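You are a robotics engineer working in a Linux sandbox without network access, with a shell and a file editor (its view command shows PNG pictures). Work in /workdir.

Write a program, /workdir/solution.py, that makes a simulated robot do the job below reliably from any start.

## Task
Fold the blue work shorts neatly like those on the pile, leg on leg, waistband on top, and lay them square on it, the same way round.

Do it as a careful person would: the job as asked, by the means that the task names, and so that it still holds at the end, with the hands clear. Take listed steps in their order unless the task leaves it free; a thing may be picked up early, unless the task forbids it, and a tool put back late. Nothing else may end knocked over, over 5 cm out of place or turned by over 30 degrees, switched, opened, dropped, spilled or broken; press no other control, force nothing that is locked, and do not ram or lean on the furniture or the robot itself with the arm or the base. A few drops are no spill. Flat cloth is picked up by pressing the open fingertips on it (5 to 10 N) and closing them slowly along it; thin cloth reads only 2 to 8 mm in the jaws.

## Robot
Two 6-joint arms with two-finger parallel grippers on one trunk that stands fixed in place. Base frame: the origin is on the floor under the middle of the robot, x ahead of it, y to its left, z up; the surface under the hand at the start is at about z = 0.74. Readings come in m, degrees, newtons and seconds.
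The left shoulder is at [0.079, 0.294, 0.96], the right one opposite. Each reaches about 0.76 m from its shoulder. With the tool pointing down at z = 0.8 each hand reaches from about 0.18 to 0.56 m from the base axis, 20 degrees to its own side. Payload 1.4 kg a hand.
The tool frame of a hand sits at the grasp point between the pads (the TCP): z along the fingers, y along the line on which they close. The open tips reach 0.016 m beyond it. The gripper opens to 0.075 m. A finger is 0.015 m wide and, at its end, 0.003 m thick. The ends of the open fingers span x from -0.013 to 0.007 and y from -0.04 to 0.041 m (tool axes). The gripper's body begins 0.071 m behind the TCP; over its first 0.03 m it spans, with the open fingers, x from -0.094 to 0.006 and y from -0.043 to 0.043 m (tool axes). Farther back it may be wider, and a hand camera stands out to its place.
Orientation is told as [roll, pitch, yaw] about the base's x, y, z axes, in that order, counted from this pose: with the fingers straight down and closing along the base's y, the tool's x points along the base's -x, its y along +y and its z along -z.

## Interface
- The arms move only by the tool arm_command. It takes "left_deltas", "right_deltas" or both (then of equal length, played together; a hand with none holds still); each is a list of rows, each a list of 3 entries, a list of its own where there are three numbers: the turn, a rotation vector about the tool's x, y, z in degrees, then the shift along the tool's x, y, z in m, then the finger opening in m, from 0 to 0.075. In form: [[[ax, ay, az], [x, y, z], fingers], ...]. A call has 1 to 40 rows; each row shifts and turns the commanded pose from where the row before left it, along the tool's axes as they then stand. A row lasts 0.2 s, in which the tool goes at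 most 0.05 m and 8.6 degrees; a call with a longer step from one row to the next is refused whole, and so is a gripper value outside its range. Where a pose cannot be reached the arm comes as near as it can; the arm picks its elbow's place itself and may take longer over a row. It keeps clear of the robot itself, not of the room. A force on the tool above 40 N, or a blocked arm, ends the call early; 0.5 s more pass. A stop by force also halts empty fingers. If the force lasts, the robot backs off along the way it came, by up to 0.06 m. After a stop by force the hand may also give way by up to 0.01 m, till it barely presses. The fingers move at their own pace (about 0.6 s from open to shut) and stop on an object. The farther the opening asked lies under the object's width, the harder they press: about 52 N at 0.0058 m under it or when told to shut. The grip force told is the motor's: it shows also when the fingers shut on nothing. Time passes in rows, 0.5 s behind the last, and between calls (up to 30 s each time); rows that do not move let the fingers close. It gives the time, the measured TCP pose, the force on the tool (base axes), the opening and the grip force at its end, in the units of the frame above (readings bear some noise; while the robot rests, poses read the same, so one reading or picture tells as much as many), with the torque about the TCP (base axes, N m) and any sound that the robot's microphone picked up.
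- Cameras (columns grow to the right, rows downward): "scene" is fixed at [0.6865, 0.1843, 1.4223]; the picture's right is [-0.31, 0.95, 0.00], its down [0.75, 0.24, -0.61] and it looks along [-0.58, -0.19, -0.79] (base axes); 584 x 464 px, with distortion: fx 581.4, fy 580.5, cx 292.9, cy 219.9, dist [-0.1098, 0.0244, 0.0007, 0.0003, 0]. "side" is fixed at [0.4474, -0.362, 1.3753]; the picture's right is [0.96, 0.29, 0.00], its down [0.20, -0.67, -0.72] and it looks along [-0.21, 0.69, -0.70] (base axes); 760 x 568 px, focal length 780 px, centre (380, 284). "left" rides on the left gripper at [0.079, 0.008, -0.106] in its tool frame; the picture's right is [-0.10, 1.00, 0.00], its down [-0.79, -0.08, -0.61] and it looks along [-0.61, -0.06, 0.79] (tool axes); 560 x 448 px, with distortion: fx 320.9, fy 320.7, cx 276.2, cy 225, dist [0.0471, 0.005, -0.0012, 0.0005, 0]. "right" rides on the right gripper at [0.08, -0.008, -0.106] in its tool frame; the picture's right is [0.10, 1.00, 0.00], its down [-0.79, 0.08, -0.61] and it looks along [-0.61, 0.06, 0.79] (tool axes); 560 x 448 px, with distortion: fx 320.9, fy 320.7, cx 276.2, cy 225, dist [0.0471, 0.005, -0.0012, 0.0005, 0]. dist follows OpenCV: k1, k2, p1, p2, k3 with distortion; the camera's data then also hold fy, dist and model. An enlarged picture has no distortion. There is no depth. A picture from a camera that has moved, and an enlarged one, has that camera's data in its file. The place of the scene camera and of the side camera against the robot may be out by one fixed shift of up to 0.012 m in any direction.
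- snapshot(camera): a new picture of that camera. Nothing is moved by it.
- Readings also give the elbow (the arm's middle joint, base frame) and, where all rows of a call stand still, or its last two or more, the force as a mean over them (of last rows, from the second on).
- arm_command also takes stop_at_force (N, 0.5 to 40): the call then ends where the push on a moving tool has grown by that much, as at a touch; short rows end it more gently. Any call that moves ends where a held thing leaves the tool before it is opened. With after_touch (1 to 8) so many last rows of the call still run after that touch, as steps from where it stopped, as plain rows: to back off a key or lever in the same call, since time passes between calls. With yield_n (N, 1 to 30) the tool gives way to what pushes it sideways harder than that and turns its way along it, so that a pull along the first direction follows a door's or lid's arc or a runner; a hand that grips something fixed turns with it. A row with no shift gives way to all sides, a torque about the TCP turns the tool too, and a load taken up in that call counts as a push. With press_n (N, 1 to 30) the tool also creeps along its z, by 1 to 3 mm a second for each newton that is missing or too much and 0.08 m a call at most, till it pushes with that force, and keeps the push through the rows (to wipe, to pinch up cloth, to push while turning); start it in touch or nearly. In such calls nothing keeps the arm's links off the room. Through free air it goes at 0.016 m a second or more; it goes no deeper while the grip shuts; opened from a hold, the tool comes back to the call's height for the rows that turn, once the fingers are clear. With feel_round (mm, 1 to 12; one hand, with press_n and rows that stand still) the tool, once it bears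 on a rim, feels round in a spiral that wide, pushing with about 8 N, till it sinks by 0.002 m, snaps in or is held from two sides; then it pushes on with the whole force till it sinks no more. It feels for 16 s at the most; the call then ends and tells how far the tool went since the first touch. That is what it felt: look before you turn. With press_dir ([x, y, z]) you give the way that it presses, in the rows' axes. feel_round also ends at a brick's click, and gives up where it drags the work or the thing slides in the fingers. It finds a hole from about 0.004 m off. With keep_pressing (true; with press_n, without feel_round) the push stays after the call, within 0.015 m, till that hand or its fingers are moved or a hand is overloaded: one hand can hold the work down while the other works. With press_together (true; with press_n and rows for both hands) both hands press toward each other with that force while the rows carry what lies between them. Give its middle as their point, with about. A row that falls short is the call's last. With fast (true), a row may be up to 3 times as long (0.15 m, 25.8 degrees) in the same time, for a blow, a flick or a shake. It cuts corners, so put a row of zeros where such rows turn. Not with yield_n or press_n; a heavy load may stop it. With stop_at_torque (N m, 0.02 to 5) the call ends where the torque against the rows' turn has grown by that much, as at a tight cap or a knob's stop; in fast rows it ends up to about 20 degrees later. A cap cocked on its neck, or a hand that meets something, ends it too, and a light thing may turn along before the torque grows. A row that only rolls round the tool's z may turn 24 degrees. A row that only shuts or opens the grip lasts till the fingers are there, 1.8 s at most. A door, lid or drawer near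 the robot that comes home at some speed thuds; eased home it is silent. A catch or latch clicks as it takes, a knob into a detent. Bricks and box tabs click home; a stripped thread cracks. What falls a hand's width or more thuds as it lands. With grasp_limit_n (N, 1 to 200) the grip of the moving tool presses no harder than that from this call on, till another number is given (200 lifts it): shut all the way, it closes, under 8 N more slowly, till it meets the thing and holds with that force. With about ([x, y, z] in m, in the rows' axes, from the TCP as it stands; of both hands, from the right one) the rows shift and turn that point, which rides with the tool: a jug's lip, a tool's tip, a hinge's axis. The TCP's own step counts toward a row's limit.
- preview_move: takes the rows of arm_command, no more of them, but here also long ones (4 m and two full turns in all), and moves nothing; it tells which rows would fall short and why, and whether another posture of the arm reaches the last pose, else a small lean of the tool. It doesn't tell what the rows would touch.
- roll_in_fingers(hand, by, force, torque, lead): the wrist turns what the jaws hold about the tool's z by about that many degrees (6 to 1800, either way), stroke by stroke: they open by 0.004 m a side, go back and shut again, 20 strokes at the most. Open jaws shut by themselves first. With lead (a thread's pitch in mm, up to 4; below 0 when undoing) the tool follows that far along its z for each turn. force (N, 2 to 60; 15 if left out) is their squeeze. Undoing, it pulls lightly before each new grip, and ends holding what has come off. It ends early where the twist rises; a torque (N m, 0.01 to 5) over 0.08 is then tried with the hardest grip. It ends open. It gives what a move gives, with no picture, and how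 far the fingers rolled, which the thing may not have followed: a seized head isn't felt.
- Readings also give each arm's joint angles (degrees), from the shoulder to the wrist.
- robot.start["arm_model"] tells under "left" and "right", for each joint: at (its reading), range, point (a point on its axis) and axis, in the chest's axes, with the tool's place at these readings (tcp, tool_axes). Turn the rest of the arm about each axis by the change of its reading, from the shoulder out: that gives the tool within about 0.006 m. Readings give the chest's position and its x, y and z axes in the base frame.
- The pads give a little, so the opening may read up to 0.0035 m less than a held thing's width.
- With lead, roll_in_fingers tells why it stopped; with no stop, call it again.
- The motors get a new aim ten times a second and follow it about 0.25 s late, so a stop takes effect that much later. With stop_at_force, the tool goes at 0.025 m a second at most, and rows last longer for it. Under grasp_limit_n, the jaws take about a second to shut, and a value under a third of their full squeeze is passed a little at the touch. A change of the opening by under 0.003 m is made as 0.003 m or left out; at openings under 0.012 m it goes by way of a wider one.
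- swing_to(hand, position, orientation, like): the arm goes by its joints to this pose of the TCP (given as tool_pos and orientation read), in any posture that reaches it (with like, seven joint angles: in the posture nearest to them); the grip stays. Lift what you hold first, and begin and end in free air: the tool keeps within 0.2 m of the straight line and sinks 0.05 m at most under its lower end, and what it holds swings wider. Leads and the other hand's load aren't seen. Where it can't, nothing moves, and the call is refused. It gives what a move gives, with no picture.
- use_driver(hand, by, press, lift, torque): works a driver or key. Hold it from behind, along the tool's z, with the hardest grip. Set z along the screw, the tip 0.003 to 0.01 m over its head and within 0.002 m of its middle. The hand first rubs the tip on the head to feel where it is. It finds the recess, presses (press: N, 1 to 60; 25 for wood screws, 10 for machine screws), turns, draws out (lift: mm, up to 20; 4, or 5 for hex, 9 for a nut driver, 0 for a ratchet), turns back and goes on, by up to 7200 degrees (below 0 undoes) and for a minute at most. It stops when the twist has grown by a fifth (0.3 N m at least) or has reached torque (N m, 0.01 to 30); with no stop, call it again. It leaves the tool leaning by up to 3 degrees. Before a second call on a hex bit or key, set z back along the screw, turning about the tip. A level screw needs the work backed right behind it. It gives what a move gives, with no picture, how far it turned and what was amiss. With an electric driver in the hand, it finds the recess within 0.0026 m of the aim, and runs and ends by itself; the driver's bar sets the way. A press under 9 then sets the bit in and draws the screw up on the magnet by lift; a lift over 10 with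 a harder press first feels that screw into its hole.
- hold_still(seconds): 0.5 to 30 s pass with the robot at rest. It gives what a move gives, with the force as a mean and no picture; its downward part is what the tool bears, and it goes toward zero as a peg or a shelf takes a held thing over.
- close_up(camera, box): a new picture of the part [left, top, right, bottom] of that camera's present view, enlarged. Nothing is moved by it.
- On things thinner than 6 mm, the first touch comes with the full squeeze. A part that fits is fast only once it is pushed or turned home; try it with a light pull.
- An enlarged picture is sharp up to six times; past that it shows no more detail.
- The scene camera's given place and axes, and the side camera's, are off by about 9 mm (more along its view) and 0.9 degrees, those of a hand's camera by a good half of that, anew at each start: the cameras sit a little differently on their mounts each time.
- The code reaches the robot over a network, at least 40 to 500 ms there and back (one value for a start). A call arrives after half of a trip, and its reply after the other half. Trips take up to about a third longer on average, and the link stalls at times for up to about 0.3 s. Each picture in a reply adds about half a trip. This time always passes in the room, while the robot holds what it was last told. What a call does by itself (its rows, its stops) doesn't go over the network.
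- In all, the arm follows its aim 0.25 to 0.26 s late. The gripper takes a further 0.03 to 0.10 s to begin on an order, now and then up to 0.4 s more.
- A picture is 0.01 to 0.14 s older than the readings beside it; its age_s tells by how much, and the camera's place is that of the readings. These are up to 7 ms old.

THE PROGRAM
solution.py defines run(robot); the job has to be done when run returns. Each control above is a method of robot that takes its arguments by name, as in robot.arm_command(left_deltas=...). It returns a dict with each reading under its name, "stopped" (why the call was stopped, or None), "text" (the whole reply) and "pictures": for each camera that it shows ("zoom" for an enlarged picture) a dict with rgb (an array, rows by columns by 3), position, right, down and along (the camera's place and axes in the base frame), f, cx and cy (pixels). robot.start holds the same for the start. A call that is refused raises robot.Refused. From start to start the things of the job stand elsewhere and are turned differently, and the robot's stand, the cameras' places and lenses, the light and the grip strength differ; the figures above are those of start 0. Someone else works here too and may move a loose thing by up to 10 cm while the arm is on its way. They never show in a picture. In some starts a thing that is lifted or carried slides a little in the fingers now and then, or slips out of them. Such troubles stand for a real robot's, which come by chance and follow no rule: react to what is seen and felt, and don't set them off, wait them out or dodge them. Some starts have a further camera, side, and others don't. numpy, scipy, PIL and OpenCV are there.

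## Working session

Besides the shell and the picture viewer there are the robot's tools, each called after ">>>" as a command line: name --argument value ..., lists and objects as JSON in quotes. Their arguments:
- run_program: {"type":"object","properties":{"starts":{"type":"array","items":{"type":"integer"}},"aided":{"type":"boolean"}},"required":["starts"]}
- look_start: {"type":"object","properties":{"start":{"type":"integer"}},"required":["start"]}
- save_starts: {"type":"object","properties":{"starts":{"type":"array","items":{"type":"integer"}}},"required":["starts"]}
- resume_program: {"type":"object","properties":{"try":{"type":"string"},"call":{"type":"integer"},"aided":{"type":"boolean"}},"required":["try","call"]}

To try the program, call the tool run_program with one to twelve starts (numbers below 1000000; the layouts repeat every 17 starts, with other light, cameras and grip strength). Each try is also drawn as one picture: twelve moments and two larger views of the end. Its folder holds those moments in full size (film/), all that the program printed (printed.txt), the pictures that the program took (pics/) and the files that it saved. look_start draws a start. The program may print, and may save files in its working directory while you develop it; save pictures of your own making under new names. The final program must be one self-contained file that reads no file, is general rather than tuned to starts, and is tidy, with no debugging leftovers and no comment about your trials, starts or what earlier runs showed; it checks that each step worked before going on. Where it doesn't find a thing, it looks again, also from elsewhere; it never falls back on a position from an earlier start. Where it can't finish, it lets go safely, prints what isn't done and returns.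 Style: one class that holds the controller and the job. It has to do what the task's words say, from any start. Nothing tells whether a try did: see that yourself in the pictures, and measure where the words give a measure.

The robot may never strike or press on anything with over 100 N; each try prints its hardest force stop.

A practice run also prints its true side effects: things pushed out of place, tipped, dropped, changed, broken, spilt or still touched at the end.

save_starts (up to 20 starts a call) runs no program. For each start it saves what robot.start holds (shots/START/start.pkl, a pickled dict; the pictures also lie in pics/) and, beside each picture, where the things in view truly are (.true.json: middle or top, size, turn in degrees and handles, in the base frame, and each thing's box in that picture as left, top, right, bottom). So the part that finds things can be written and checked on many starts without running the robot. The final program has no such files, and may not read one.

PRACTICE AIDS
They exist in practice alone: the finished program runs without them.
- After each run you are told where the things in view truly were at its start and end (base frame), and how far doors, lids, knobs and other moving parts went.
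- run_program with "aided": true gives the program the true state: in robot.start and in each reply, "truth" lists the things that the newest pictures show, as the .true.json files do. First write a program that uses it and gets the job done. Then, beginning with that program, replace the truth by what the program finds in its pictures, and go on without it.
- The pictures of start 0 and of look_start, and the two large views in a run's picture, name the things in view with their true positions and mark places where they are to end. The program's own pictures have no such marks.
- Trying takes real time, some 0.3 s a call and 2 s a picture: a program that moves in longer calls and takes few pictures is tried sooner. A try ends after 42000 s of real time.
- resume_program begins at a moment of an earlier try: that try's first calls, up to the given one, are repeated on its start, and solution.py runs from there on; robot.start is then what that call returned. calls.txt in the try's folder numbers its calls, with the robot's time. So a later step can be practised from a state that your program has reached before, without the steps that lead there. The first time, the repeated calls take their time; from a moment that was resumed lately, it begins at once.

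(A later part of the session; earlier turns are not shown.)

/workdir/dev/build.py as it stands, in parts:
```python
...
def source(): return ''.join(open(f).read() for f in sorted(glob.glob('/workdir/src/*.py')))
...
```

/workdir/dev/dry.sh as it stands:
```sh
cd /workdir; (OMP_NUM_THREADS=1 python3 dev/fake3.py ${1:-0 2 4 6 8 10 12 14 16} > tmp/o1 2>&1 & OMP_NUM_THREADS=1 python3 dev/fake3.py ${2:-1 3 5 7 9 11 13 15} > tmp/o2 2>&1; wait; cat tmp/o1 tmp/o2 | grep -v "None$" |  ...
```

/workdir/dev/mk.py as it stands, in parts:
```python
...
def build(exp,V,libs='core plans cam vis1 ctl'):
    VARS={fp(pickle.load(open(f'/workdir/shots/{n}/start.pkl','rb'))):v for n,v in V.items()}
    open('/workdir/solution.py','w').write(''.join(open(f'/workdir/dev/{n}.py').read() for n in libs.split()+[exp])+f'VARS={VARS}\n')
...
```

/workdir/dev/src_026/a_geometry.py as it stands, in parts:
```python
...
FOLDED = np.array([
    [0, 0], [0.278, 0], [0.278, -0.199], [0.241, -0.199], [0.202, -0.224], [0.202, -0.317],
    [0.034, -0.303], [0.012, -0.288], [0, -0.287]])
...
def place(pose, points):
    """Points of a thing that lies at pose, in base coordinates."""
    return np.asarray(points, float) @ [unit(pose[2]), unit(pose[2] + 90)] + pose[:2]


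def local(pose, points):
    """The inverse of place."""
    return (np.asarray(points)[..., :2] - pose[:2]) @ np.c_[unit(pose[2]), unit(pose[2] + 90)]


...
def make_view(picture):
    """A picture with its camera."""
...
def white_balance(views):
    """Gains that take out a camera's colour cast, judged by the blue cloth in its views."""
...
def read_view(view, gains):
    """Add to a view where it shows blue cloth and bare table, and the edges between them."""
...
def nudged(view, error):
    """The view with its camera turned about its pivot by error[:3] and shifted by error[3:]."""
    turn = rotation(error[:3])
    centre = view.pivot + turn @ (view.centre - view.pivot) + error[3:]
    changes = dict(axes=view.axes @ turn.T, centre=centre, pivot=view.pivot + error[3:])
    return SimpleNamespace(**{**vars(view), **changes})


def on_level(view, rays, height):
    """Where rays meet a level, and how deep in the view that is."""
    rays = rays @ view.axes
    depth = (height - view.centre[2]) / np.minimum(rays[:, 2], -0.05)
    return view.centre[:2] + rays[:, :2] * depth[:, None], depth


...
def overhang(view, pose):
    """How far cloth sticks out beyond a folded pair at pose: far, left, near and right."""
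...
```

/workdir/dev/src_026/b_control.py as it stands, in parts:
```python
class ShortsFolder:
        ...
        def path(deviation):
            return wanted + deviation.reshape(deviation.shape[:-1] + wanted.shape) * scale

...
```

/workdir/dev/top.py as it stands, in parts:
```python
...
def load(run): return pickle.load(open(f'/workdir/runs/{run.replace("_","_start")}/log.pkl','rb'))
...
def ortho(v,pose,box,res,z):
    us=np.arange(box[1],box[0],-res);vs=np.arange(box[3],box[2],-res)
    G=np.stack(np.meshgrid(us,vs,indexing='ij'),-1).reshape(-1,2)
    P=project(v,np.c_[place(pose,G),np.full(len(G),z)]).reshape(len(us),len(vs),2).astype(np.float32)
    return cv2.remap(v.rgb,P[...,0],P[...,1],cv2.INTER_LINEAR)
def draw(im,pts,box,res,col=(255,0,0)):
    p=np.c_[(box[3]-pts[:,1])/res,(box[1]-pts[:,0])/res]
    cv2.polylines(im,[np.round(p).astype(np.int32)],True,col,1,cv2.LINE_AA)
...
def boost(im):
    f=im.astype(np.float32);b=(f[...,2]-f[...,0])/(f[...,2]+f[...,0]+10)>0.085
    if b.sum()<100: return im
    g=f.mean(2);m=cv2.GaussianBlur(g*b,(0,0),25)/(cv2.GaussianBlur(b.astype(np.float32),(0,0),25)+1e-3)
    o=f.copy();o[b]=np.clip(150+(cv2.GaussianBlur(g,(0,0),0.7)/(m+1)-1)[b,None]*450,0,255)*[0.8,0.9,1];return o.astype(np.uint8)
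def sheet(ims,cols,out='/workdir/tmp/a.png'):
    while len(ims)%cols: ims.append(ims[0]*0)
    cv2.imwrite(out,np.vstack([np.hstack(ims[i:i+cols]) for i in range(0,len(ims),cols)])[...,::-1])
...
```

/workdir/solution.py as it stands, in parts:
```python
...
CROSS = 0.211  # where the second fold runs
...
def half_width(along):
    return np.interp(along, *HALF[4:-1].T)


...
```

View /workdir/runs/027_start1000/film.png

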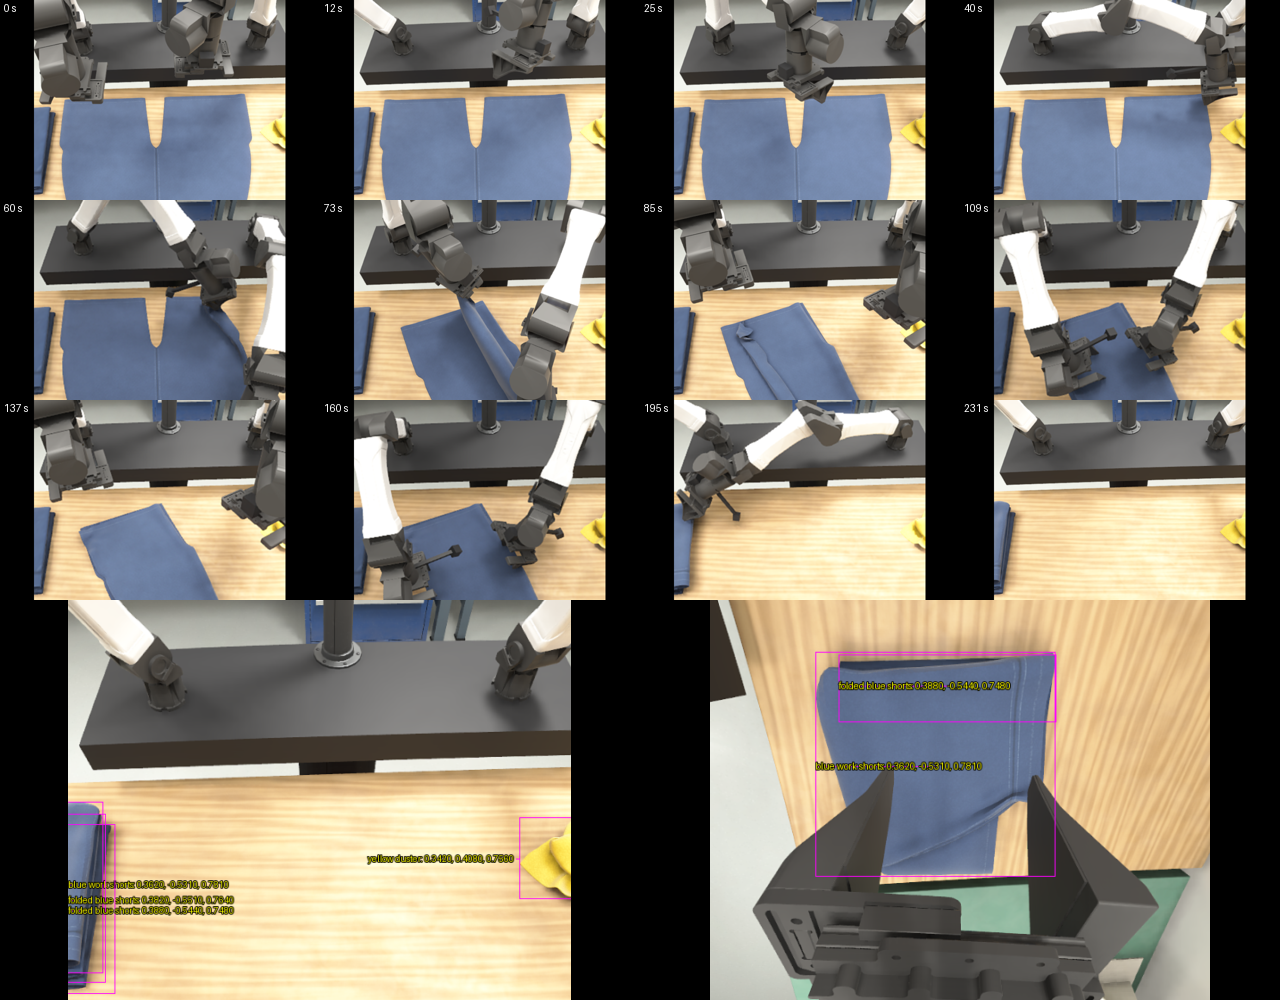

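```bash
cd /workdir; ls runs/027_start1006/pics | grep png | tail -16 | tr '\n' ' '; cat runs/027_start1006/pics/$(ls runs/027_start1006/pics | grep json | tail -1); tail -32 runs/027_start1006/calls.txt | cut -c1-110; ls runs/027_start1006/film; cat dev/top.py
```

```text
109_right.png 110_scene.png 111_side.png 113_left.png 114_right.png 115_scene.png 116_side.png 118_left.png 119_right.png 120_scene.png 121_side.png 134_left.png 135_right.png 136_scene.png 137_side.png 164_right.png {"position": [0.3105, -0.3435, 1.1335], "right": [0.9946, -0.05, 0.0909], "down": [-0.0844, -0.8995, 0.4287], "along": [0.0604, -0.4341, -0.8988], "f": 320.9, "cx": 276.2, "cy": 225.0, "fy": 320.7, "dist": [0.0471, 0.005, -0.0012, 0.0005, 0], "model": "radial", "age_s": 0.031}106 158.7 s arm_command
107 160.0 s arm_command
108 164.8 s arm_command
109 171.2 s arm_command
110 180.4 s arm_command
111 180.7 s snapshot
112 181.1 s snapshot
113 181.5 s snapshot
114 181.9 s snapshot
115 185.0 s arm_command
116 189.9 s arm_command
117 193.9 s arm_command
118 198.1 s arm_command
119 199.3 s arm_command
120 200.4 s arm_command
121 202.1 s arm_command
122 203.7 s arm_command
123 205.2 s arm_command
124 206.7 s arm_command
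125 211.9 s arm_command
126 216.0 s arm_command
127 217.4 s arm_command
128 218.8 s arm_command
129 220.2 s arm_command
130 221.7 s arm_command
131 224.6 s arm_command
132 226.0 s arm_command
133 227.4 s arm_command
134 228.8 s arm_command
135 230.5 s arm_command
136 233.3 s arm_command
137 233.5 s snapshot
00_0s.png
01_12s.png
02_25s.png
03_39s.png
04_56s.png
05_74s.png
06_93s.png
07_116s.png
08_138s.png
09_160s.png
10_194s.png
11_234s.png
"""calibrated top-down pictures from log.pkl"""
import sys,pickle
sys.path.insert(0,'/workdir/dev');import build
exec(build.source())
class R: pass
def load(run): return pickle.load(open(f'/workdir/runs/{run.replace("_","_start")}/log.pkl','rb'))
_A={}
def ctl(run,e):
    r=R();n=run.split('_')[1]
    r.start=pickle.load(open(f'/workdir/shots/{n}/start.pkl','rb')) if 'first' not in e else e['first']
    c=ShortsFolder(r);c.last=e['read'];c.bias=e['bias'];c.mount=e['mount'];c.pile=e['pile'];return c
def vw(run,e):
    v=ctl(run,e).view(e['cam'],e['pic']);v.rgb=np.clip(e['pic']['rgb']*e.get('gains',{}).get(e['cam'],1),0,255).astype(np.uint8);return v
def ortho(v,pose,box,res,z):
    us=np.arange(box[1],box[0],-res);vs=np.arange(box[3],box[2],-res)
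    G=np.stack(np.meshgrid(us,vs,indexing='ij'),-1).reshape(-1,2)
    P=project(v,np.c_[place(pose,G),np.full(len(G),z)]).reshape(len(us),len(vs),2).astype(np.float32)
    return cv2.remap(v.rgb,P[...,0],P[...,1],cv2.INTER_LINEAR)
def draw(im,pts,box,res,col=(255,0,0)):
    p=np.c_[(box[3]-pts[:,1])/res,(box[1]-pts[:,0])/res]
    cv2.polylines(im,[np.round(p).astype(np.int32)],True,col,1,cv2.LINE_AA)
def truth(e,name): return [t for t in e['truth'] if t['name']==name]
def true_base(e):
    t=truth(e,'blue work shorts')[0];K=np.array(t['own_corners']); a = heading(K[2, :2] - K[1, :2]) - heading(np.array([0.48, 0.118])); return np.r_[K[1, :2] - place([0, 0, a], [0, -0.317]), a]
def true_pile(e):
    t=max(truth(e,'folded blue shorts'),key=lambda t:t['centre'][2]);a=t['yaw']+90;return np.r_[t['centre'][:2]-place([0,0,a],[0.139,-0.1585]),a]
def boost(im):
    f=im.astype(np.float32);b=(f[...,2]-f[...,0])/(f[...,2]+f[...,0]+10)>0.085
    if b.sum()<100: return im
    g=f.mean(2);m=cv2.GaussianBlur(g*b,(0,0),25)/(cv2.GaussianBlur(b.astype(np.float32),(0,0),25)+1e-3)
    o=f.copy();o[b]=np.clip(150+(cv2.GaussianBlur(g,(0,0),0.7)/(m+1)-1)[b,None]*450,0,255)*[0.8,0.9,1];return o.astype(np.uint8)
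def sheet(ims,cols,out='/workdir/tmp/a.png'):
    while len(ims)%cols: ims.append(ims[0]*0)
    cv2.imwrite(out,np.vstack([np.hstack(ims[i:i+cols]) for i in range(0,len(ims),cols)])[...,::-1])
def tile(run,e,kind,res=0.0015):
    v=vw(run,e)
    if kind=='h': pose,box,z,out=true_base(e),(-0.05,0.53,-0.37,0.06),0.746,HALVED
    else: pose,box,z,out=true_pile(e),(-0.07,0.35,-0.38,0.07),0.787,FOLDED
    im=np.ascontiguousarray(boost(ortho(v,pose,box,res,z)));draw(im,out,box,res)
    cv2.putText(im,f"{run} {e['cam']} #{e['n']}",(4,14),0,0.5,(255,0,255),1,cv2.LINE_AA);return im
if __name__=='__main__':
    kind,res,cols,batch,starts=sys.argv[1:6];ims=[]
    for s in starts.split(','):
        run=batch+'_'+s;L=load(run)
        for a in sys.argv[6:]:
            tag,cam,k=a.split(':');E=[e for e in L if tag in e['tag'] and e['cam']==cam]
            try: ims.append(tile(run,E[int(k)],kind,float(res)))
            except IndexError: ims.append(tile(run,L[-1],kind,float(res))*0)
    sheet(ims,int(cols))
```

```bash
cd /workdir; cat > dev/endpic.py <<'E'
"""top-down end pictures of unaided runs: camera error from the picture of the bare pile at the same pose"""
import sys,json,glob,os
sys.path.insert(0,'/workdir/dev')
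from top import *
from PIL import Image
def pic(f):
    p=json.load(open(f[:-4]+'.json'));p['rgb']=np.array(Image.open(f).convert('RGB'));return p
def pose_of(c,yaw): a=yaw+90;return np.r_[np.array(c)-place([0,0,a],[0.139,-0.1585]),a]
CONT=FOLDED.astype(np.float32)*1000
def sd(P): return np.array([-cv2.pointPolygonTest(CONT,(float(x),float(y)),True) for x,y in P*1000])/1000
def views(run):
    F=sorted(glob.glob(f'/workdir/runs/{run}/pics/*_right.png'));P=[pic(f) for f in F];last=P[-1]
    same=[i for i,p in enumerate(P[:-1]) if np.linalg.norm(np.array(p['position'])-last['position'])<0.03 and np.dot(p['along'],last['along'])>0.99]
    V=[make_view(p) for p in P];g=white_balance(V[1:6]);out=[]
    for i in (same[0],len(P)-1):
        v=read_view(V[i],g);v.rgb=np.clip(P[i]['rgb']*g,0,255).astype(np.uint8);v.pivot=v.centre;out.append(v)
    return out
def calib(v,top,low):
    def res(x):
        w=nudged(v,x);D=np.min([sd(local(p,on_level(w,rays,z)[0])) for p,z in ((top,0.769),(top,0.759),(low,0.753),(low,0.743))],0)
        return np.r_[D/0.002,x/np.array([.05,.05,.05,.008,.008,.008])]
    rays=v.edges;x=np.zeros(6)
    for gate in (0.09,0.03,0.012):
        rays=v.edges;rays=rays[np.abs(res(x)[:-6])*0.002<gate]
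        x=least_squares(res,x,loss='soft_l1',x_scale=0.01,diff_step=None,jac=lambda x:np.array([(res(x+e)-res(x-e))/4e-4 for e in 2e-4*np.eye(6)]).T).x
    return x,np.median(np.abs(res(x)[:-6]))*2,len(rays)
def one(run,top,low,res=0.0012):
    b,a=views(run);x,err,n=calib(b,top,low);box=(-0.06,0.34,-0.37,0.06)
    a=nudged(a,x);o=[1000*_ for _ in (overhang(a,top),)]
    im=np.ascontiguousarray(boost(ortho(a,top,box,res,0.782)));draw(im,FOLDED,box,res);draw(im,local(top,place(low,FOLDED)),box,res,(255,200,0))
    cv2.putText(im,run,(4,14),0,0.5,(255,0,255),1,cv2.LINE_AA)
    print(run,'calib %.1fmm n=%d'%(err,n),'beyond far,left,near,right',o[0].round());return im
if __name__=='__main__':
    import importlib;T=importlib.import_module('truths').T
    ims=[one(f'{sys.argv[1]}_start{n}',pose_of(*T[int(n)][0]),pose_of(*T[int(n)][1])) for n in sys.argv[2].split(',')]
    sheet(ims,4)
E
cat > dev/truths.py <<'E'
T={1000:(((.382,-.551),-85),((.388,-.544),-87)),1001:(((.33,-.514),-93),((.336,-.509),-96)),1002:(((.344,-.504),-88),((.35,-.498),-91)),
1003:(((.419,-.413),-84),((.424,-.407),-87)),1004:(((.328,-.615),-89),((.333,-.609),-91)),1005:(((.365,-.507),-89),((.37,-.5),-92)),
1006:(((.329,-.509),-86),((.334,-.503),-89)),1007:(((.406,-.617),-92),((.412,-.611),-94)),1008:(((.342,-.403),-84.5),((.347,-.396),-87)),
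1009:(((.425,-.423),-90),((.432,-.416),-93)),1010:(((.406,-.406),-89),((.412,-.4),-91)),1011:(((.415,-.457),-93),((.422,-.451),-95))}
E
OMP_NUM_THREADS=1 python3 dev/endpic.py 027 1000,1001,1002,1003,1004,1005,1006,1007,1008,1009,1010,1011
```

```text
027_start1000 calib 0.5mm n=252 beyond far,left,near,right [ 2. 13. 13. 13.]
027_start1001 calib 0.6mm n=250 beyond far,left,near,right [15. 11. 11.  2.]
027_start1002 calib 0.5mm n=247 beyond far,left,near,right [ 3. 12. 13.  5.]
027_start1003 calib 0.5mm n=245 beyond far,left,near,right [14.  9.  5.  6.]
027_start1004 calib 0.6mm n=279 beyond far,left,near,right [ 2. 13. 17. -4.]
027_start1005 calib 0.7mm n=256 beyond far,left,near,right [20. 12. 13.  5.]
027_start1006 calib 0.7mm n=277 beyond far,left,near,right [19. 11.  8. -0.]
027_start1007 calib 0.6mm n=271 beyond far,left,near,right [ 6. 13.  7. -2.]
027_start1008 calib 2.5mm n=239 beyond far,left,near,right [ 23. -15.   3.   4.]
027_start1009 calib 0.7mm n=246 beyond far,left,near,right [ 10.  15.  10. -11.]
027_start1010 calib 0.7mm n=240 beyond far,left,near,right [ 9.  9.  6. -2.]
027_start1011 calib 0.7mm n=245 beyond far,left,near,right [8. 9. 4. 9.]
```

View /workdir/tmp/a.png

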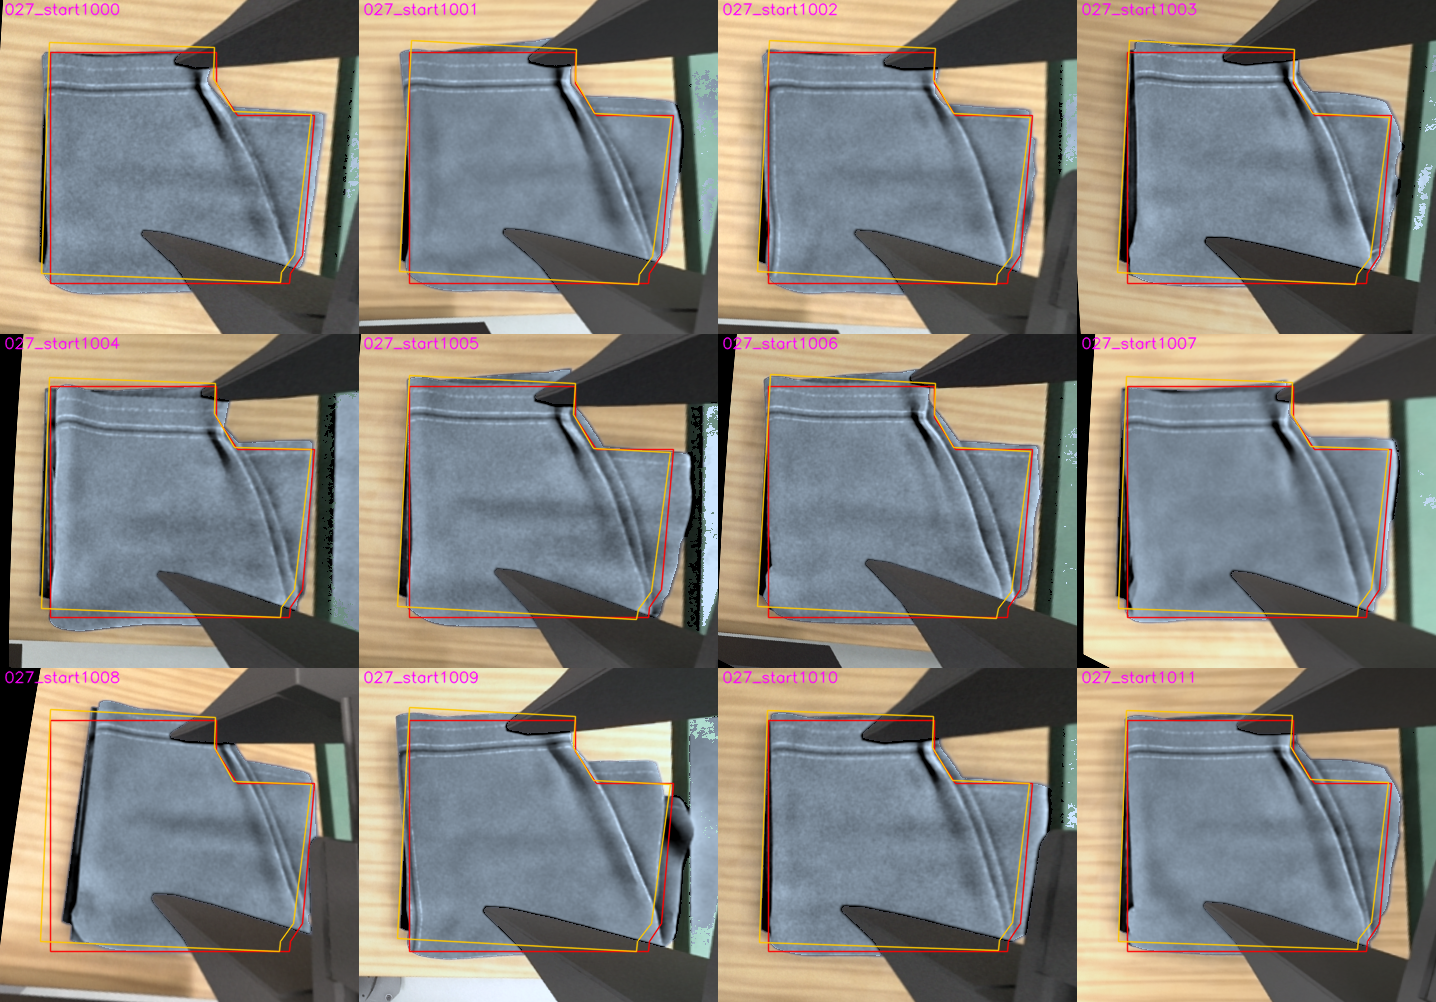

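```bash
cd /workdir; cat dev/hem.py | head -40; ls runs | sed 's/_.*//' | uniq -c | tail -8 | tr '\n' ' '; grep -v "^#" runs/026_start238/log.txt | cut -c1-260 | tail -22
```

```text
import sys,re,glob
for b in sys.argv[1:]:
  for d in sorted(glob.glob(f'runs/{b}_start*'),key=lambda s:int(s.split('start')[1])%17):
    t=open(d+'/log.txt').read();n=int(d.split('start')[1])
    H=re.findall(r'find_halved.*true base \[(.*?)\] corners \[(.*?)\] \[(.*?)\] neck \[(.*?)\]',t)
    if len(H)<2: continue
    f=lambda s:' '.join('%4d'%round(1000*float(x)) for x in s.split())
    tk=re.findall(r'  take \[(.*?)\]',t);y=re.findall(r'gather<take .*\| r \[.*?\] \[ *(\d+)',t)
    o=re.findall(r'(?:overhang|END).*?hems \[(.*?)\] \[(.*?)\]',t)[0];sl=re.findall(r'landing.*\), (\d+)\)',t)
    print(b,'%3d L%-2d'%(n,n%17),'yaw',y[0] if y else '','ang',H[0][0].split()[2][:2],'take',f(tk[0]),'| F1',f(H[0][1]),'| sm',f(H[1][1]),'w',f(H[1][2]),'nk',f(H[1][3])[5:],'| slant',sl and sl[0],'hems',o[0],'/',o[1])
     12 016      12 017      12 019      12 023      12 024      12 025      12 026      12 027     fit@25 survey<run [ 0.191  0.094 -0.32 ] from [0.2   0.105 0.   ] seen 1.00 bare 0.00 | true base [0.194 0.09  0.113] corners [0.001 0.317] [0.48  0.194] neck [ 0.481 -0.001] top 0.758
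    fit@25 find_pile<survey [ 0.257 -0.269  5.451] from [ 0.24  -0.256 10.   ] seen 0.97 bare 0.00 | [ 0.264 -0.27   6.   ]
    joints [[0.4, -0.2, -0.2, 0.4, 1.5, 1.2], [-0.5, 0.2, -0.1, 2.1, 0.4, -3.9]] mount [[11.3, 4.0, 6.1], [1.6, 2.1, -5.6]]
    ! right hand out of reach, approached as far as the arm can: row 21 (row 21: the arm would meet the robot's body; short by 0.026 m and 0.0 degrees)
    fit@36 find<take_hem [ 0.283 -0.012 19.343] from [ 0.208  0.012 -0.32 ] seen 1.00 bare 0.00 | true base [0.194 0.089 0.113] corners [-0.014  0.187] [0.468 0.196] neck [0.481 0.   ] top 0.778
    fit@41 take<take_hem [ 0.283 -0.012 19.746] from [ 0.283 -0.012 19.343] seen 1.00 bare 0.00 | true base [0.194 0.089 0.113] corners [-0.014  0.187] [0.468 0.196] neck [0.481 0.   ] top 0.778
     take [0.095 0.286] 
    fit@51 take<take_waist [0.188 0.074 0.769] from [ 0.191  0.094 -0.32 ] seen 0.81 bare 0.00 | true base [0.194 0.089 0.113] corners [0.07  0.201] [0.468 0.196] neck [0.481 0.   ] top 0.796
     take [0.436 0.172] 
    fit@60 find_base<fold_leg_on_leg [0.183 0.088 4.937] from [0.2   0.084 8.8  ] seen 0.74 bare 0.00 | true base [0.185 0.085 5.391] corners [0.078 0.191] [0.448 0.166] neck [ 0.478 -0.   ] top 0.924
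    fit@65 find_base<fold_leg_on_leg [0.184 0.089 4.702] from [0.183 0.088 4.937] seen 0.39 bare 0.00 | true base [0.186 0.085 5.173] corners [ 0.065 -0.095] [ 0.455 -0.055] neck [0.48 0.  ] top 0.925
    fit@73 find<find_halved [0.188 0.091 4.255] from [0.184 0.089 4.702] seen 0.93 bare 0.00 | true base [0.187 0.085 5.063] corners [ 0.041 -0.204] [ 0.465 -0.188] neck [ 0.478 -0.006] top 0.783
    fit@103 find<find_halved [0.19  0.086 3.662] from [0.188 0.091 4.255] seen 0.99 bare 0.00 | true base [0.188 0.086 4.954] corners [ 0.015 -0.324] [ 0.464 -0.203] neck [ 0.477 -0.014] top 0.771
    fit@108 find<fold_onto_pile [ 0.263 -0.261  4.291] from [ 0.257 -0.269  5.451] seen 0.83 bare 0.01 | [ 0.264 -0.27   6.   ]
    fit@113 take_across<fold_onto_pile [0.187 0.09  4.441] from [0.19  0.086 3.662] seen 0.74 bare 0.00 | true base [0.188 0.086 4.954] corners [ 0.015 -0.324] [ 0.464 -0.203] neck [ 0.477 -0.014] top 0.771
     take_across [[ 0.213 -0.031] [ 0.212 -0.266]] 
    fit@126 fold_onto_pile<run [ 0.26  -0.262  4.697] from [ 0.263 -0.261  4.291] seen 0.22 bare 0.01 | [ 0.264 -0.27   6.   ]
     landing (array([ 0.263, -0.261,  4.291]), 8) [ 0.263 -0.261  4.291]
    overhang [ 2.  2.  2. -5.] hems [ 181 -301] [ 215 -305] waist [ 285 -186] [ 267 -192] neck [278  -5] box [ 14 -10] [   9 -275] [ 215 -305] [278  -1] top 0.802
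    after hems [ 181 -301] [ 215 -305] waist [ 285 -186] [ 267 -192] neck [278  -5] box [11 -9] [   9 -275] [ 215 -305] [278  -1] top 0.802
    after hems [ 181 -302] [ 215 -306] waist [ 285 -187] [ 267 -193] neck [278  -6] box [ 11 -10] [   9 -276] [ 215 -306] [279  -2] top 0.802
END hems [ 181 -302] [ 215 -306] waist [ 285 -187] [ 267 -193] neck [278  -6] box [ 11 -10] [   9 -276] [ 215 -306] [279  -2] top 0.802
```

```bash
cd /workdir; cat > dev/waist.py <<'E'
import sys,re,glob,numpy as np
for b in sys.argv[1:]:
  A=[]
  for d in sorted(glob.glob(f'runs/{b}_start*'),key=lambda s:int(s.split('start')[1])%17):
    t=open(d+'/log.txt').read();n=int(d.split('start')[1])
    H=re.findall(r'find_halved.*true base \[(.*?)\] corners \[(.*?)\] \[(.*?)\] neck \[(.*?)\]',t)
    if len(H)<2: continue
    g=lambda s,k=1000:[round(k*float(x)) for x in s.split()]
    o=re.findall(r'(?:overhang|END).*?hems \[(.*?)\] \[(.*?)\] waist \[(.*?)\] \[(.*?)\] neck \[(.*?)\] box \[(.*?)\] \[(.*?)\]',t)[0];sl=re.findall(r'landing.*\), (\d+)\)',t)
    ta=re.findall(r'take_across \[\[(.*?)\] \[(.*?)\]',t)[-1]
    o=[g(x,1) for x in o]
    row=g(H[0][2])+g(H[1][2])+g(H[1][3])+g(H[1][1])+[int(sl[0]),g(ta[0])[0],g(ta[1])[0]]+[o[2][0],o[3][0],o[4][0],o[1][0],o[0][0],o[5][0],o[6][0]]
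    A.append(row)
    if len(sys.argv)<4: print(b,'%3d L%-2d'%(n,n%17),'F1w %d %d | sm w %d %d nk %d %3d hem %3d %d | slant %2d held %d %d | low %d up %d neck %d hems %d %d near %3d %3d'%tuple(row))
  print(b,'mean   ','F1w %d %d | sm w %d %d nk %d %3d hem %3d %d | slant %2d held %d %d | low %d up %d neck %d hems %d %d near %3d %3d'%tuple(np.mean(A,0).round()))
  print(b,'sd     ',np.std(A,0).round().astype(int))
E
python3 dev/waist.py 025 026; python3 dev/waist.py 019 023 024
```

```text
025 240 L2  F1w 461 -188 | sm w 461 -196 nk 478  -9 hem  15 -322 | slant 18 held 213 211 | low 287 up 268 neck 278 hems 187 158 near  22  -2
025 241 L3  F1w 462 -178 | sm w 459 -187 nk 478  -4 hem  17 -307 | slant 10 held 212 212 | low 290 up 271 neck 280 hems 191 165 near  24   6
025 259 L4  F1w 469 -194 | sm w 469 -199 nk 477 -10 hem  13 -322 | slant 38 held 215 211 | low 277 up 264 neck 273 hems 195 154 near  -3 195
019 mean    F1w 465 -187 | sm w 464 -195 nk 478  -9 hem  17 -316 | slant 26 held 212 210 | low 286 up 273 neck 284 hems 204 169 near  14 109
019 sd      [ 3  8  3 10  1  6  8 16 12  1  1  5  5  9  8 26 10 98]
023 mean    F1w 464 -191 | sm w 464 -196 nk 478  -9 hem  16 -320 | slant 21 held 216 213 | low 279 up 260 neck 269 hems 194 155 near  13  18
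023 sd      [ 2  4  2  7  1  5  6 15  9  1  1  4  5  7 18 19 10 53]
024 mean    F1w 467 -190 | sm w 466 -198 nk 477 -10 hem  18 -323 | slant 25 held 214 211 | low 272 up 267 neck 272 hems 192 160 near  14  84
024 sd      [ 2  5  2  8  3  6  7 12 10  1  1 15  6  6 12 16 14 93]Traceback (most recent call last):
  File "/workdir/dev/waist.py", line 10, in <module>
    ta=re.findall(r'take_across \[\[(.*?)\] \[(.*?)\]',t)[-1]
       ~~~~~~~~~~~~~~~~~~~~~~~~~~~~~~~~~~~~~~~~~~~~~~~~~~^^^^
IndexError: list index out of range
```

```bash
cd /workdir; sed -i 's/    if len(H)<2: continue/    if len(H)<2 or "take_across [" not in t or "landing (" not in t: continue/' dev/waist.py; python3 dev/waist.py 026;  python3 dev/waist.py 025
```

```text
026 221 L0  F1w 462 -180 | sm w 461 -196 nk 476 -10 hem  16 -319 | slant  8 held 213 212 | low 289 up 267 neck 275 hems 206 169 near  20   0
026 238 L0  F1w 465 -188 | sm w 464 -203 nk 477 -14 hem  15 -324 | slant  8 held 213 212 | low 285 up 267 neck 278 hems 215 181 near  14   9
026 222 L1  F1w 458 -193 | sm w 457 -194 nk 479  -8 hem   3 -305 | slant 26 held 213 211 | low 283 up 259 neck 263 hems 207 196 near   9  13
026 206 L2  F1w 462 -186 | sm w 461 -191 nk 478  -8 hem  16 -321 | slant 18 held 214 211 | low 291 up 266 neck 276 hems 184 152 near  23  -8
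026 244 L6  F1w 473 -201 | sm w 474 -210 nk 476 -16 hem  28 -340 | slant 12 held 214 211 | low 282 up 275 neck 272 hems 228 162 near   9   2
026 214 L10 F1w 462 -173 | sm w 458 -186 nk 476  -5 hem  15 -307 | slant 10 held 213 210 | low 285 up 264 neck 274 hems 202 181 near  18   1
026 250 L12 F1w 464 -181 | sm w 464 -188 nk 479  -4 hem  22 -319 | slant 20 held 215 211 | low 276 up 256 neck 276 hems 185 150 near   9 -16
026 200 L13 F1w 462 -200 | sm w 463 -203 nk 478 -13 hem   5 -322 | slant 32 held 215 212 | low 268 up 251 neck 269 hems 214 201 near  20  -4
026 234 L13 F1w 465 -188 | sm w 464 -191 nk 478  -5 hem  20 -288 | slant 32 held 214 209 | low 285 up 267 neck 286 hems 198 160 near  27   8
026 252 L14 F1w 466 -191 | sm w 466 -197 nk 479  -7 hem  20 -318 | slant 22 held 214 211 | low 279 up 266 neck 269 hems 202 174 near  12  -5
026 253 L15 F1w 465 -191 | sm w 466 -195 nk 480 -10 hem  12 -319 | slant 18 held 214 212 | low 286 up 267 neck 271 hems 183 150 near  13 183
026 203 L16 F1w 465 -203 | sm w 465 -220 nk 477 -30 hem  12 -331 | slant 14 held 213 211 | low 277 up 263 neck 271 hems 194 154 near  24   4
026 mean    F1w 464 -190 | sm w 464 -198 nk 478 -11 hem  15 -318 | slant 18 held 214 211 | low 282 up 264 neck 273 hems 202 169 near  16  16
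026 sd      [ 3  9  4  9  1  7  7 13  8  1  1  6  6  5 13 17  6 51]
025 240 L2  F1w 461 -188 | sm w 461 -196 nk 478  -9 hem  15 -322 | slant 18 held 213 211 | low 287 up 268 neck 278 hems 187 158 near  22  -2
025 241 L3  F1w 462 -178 | sm w 459 -187 nk 478  -4 hem  17 -307 | slant 10 held 212 212 | low 290 up 271 neck 280 hems 191 165 near  24   6
025 259 L4  F1w 469 -194 | sm w 469 -199 nk 477 -10 hem  13 -322 | slant 38 held 215 211 | low 277 up 264 neck 273 hems 195 154 near  -3 195
025 211 L7  F1w 466 -187 | sm w 465 -196 nk 477  -9 hem  13 -315 | slant  8 held 214 212 | low 317 up 298 neck 334 hems 89 97 near  30  89
025 212 L8  F1w 465 -189 | sm w 466 -197 nk 477 -10 hem  15 -323 | slant 22 held 214 211 | low 283 up 262 neck 276 hems 199 180 near  -2 199
025 247 L9  F1w 470 -174 | sm w 468 -185 nk 477  -3 hem  27 -327 | slant  8 held 214 211 | low 300 up 272 neck 274 hems 215 174 near  15  13
025 249 L11 F1w 465 -175 | sm w 460 -186 nk 478  -5 hem  19 -308 | slant 26 held 212 211 | low 291 up 268 neck 274 hems 208 147 near  13 208
025 233 L12 F1w 464 -193 | sm w 465 -194 nk 479  -7 hem  13 -316 | slant 20 held 214 211 | low 280 up 260 neck 280 hems 203 182 near  25   5
025 200 L13 F1w 462 -199 | sm w 461 -207 nk 477 -18 hem   5 -326 | slant 32 held 214 212 | low 279 up 256 neck 283 hems 199 200 near  -6 199
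025 203 L16 F1w 466 -197 | sm w 466 -208 nk 478 -18 hem   9 -335 | slant 14 held 214 211 | low 283 up 266 neck 277 hems 190 153 near  18  13
025 mean    F1w 465 -187 | sm w 464 -196 nk 478  -9 hem  15 -320 | slant 20 held 214 211 | low 289 up 268 neck 283 hems 188 161 near  14  92
025 sd      [ 3  9  3  8  1  5  6  8 10  1  0 11 11 17 34 26 12 91]
```

```bash
cd /workdir; cp -r src dev/src_027; cp solution.py dev/solution_027.py; cat > dev/v7.py <<'E'
import sys;sys.path.insert(0,'dev');import build as B
src=B.source()
def rep(a,b):
    global src
    assert src.count(a)==1,a;src=src.replace(a,b)
rep("short = np.array([[0, 0.013]","short = np.array([[self.A, 0.013]")
rep("[CROSS, 0.022 - half_width(CROSS)]","[CROSS + 0.004, 0.022 - half_width(CROSS)]")
B.source=lambda:src
V={k:dict(A=0.010) for k in (221,222,244,250,200,253)}
V.update({k:dict(A=0.017) for k in (238,206,214,234,252,203)})
B.build(V,[],'')
E
python3 dev/v7.py; bash dev/dry.sh "221 244" "234 203"
```

```text
221 cpu 18 landing (array([ 0.282, -0.253, -0.542]), 10) [ 0.282 -0.253 -0.542]
244 cpu 18 landing (array([ 0.3 , -0.259, -4.91 ]), 18) [ 0.3 -0.259 -4.91 ]
234 cpu 17 landing (array([ 0.298, -0.364, 3.452]), 26) [ 0.251 -0.464 3.452]
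203 cpu 15 landing (array([ 0.2 , -0.361, 3.546]), 12) [ 0.2 -0.361 3.546] 
```

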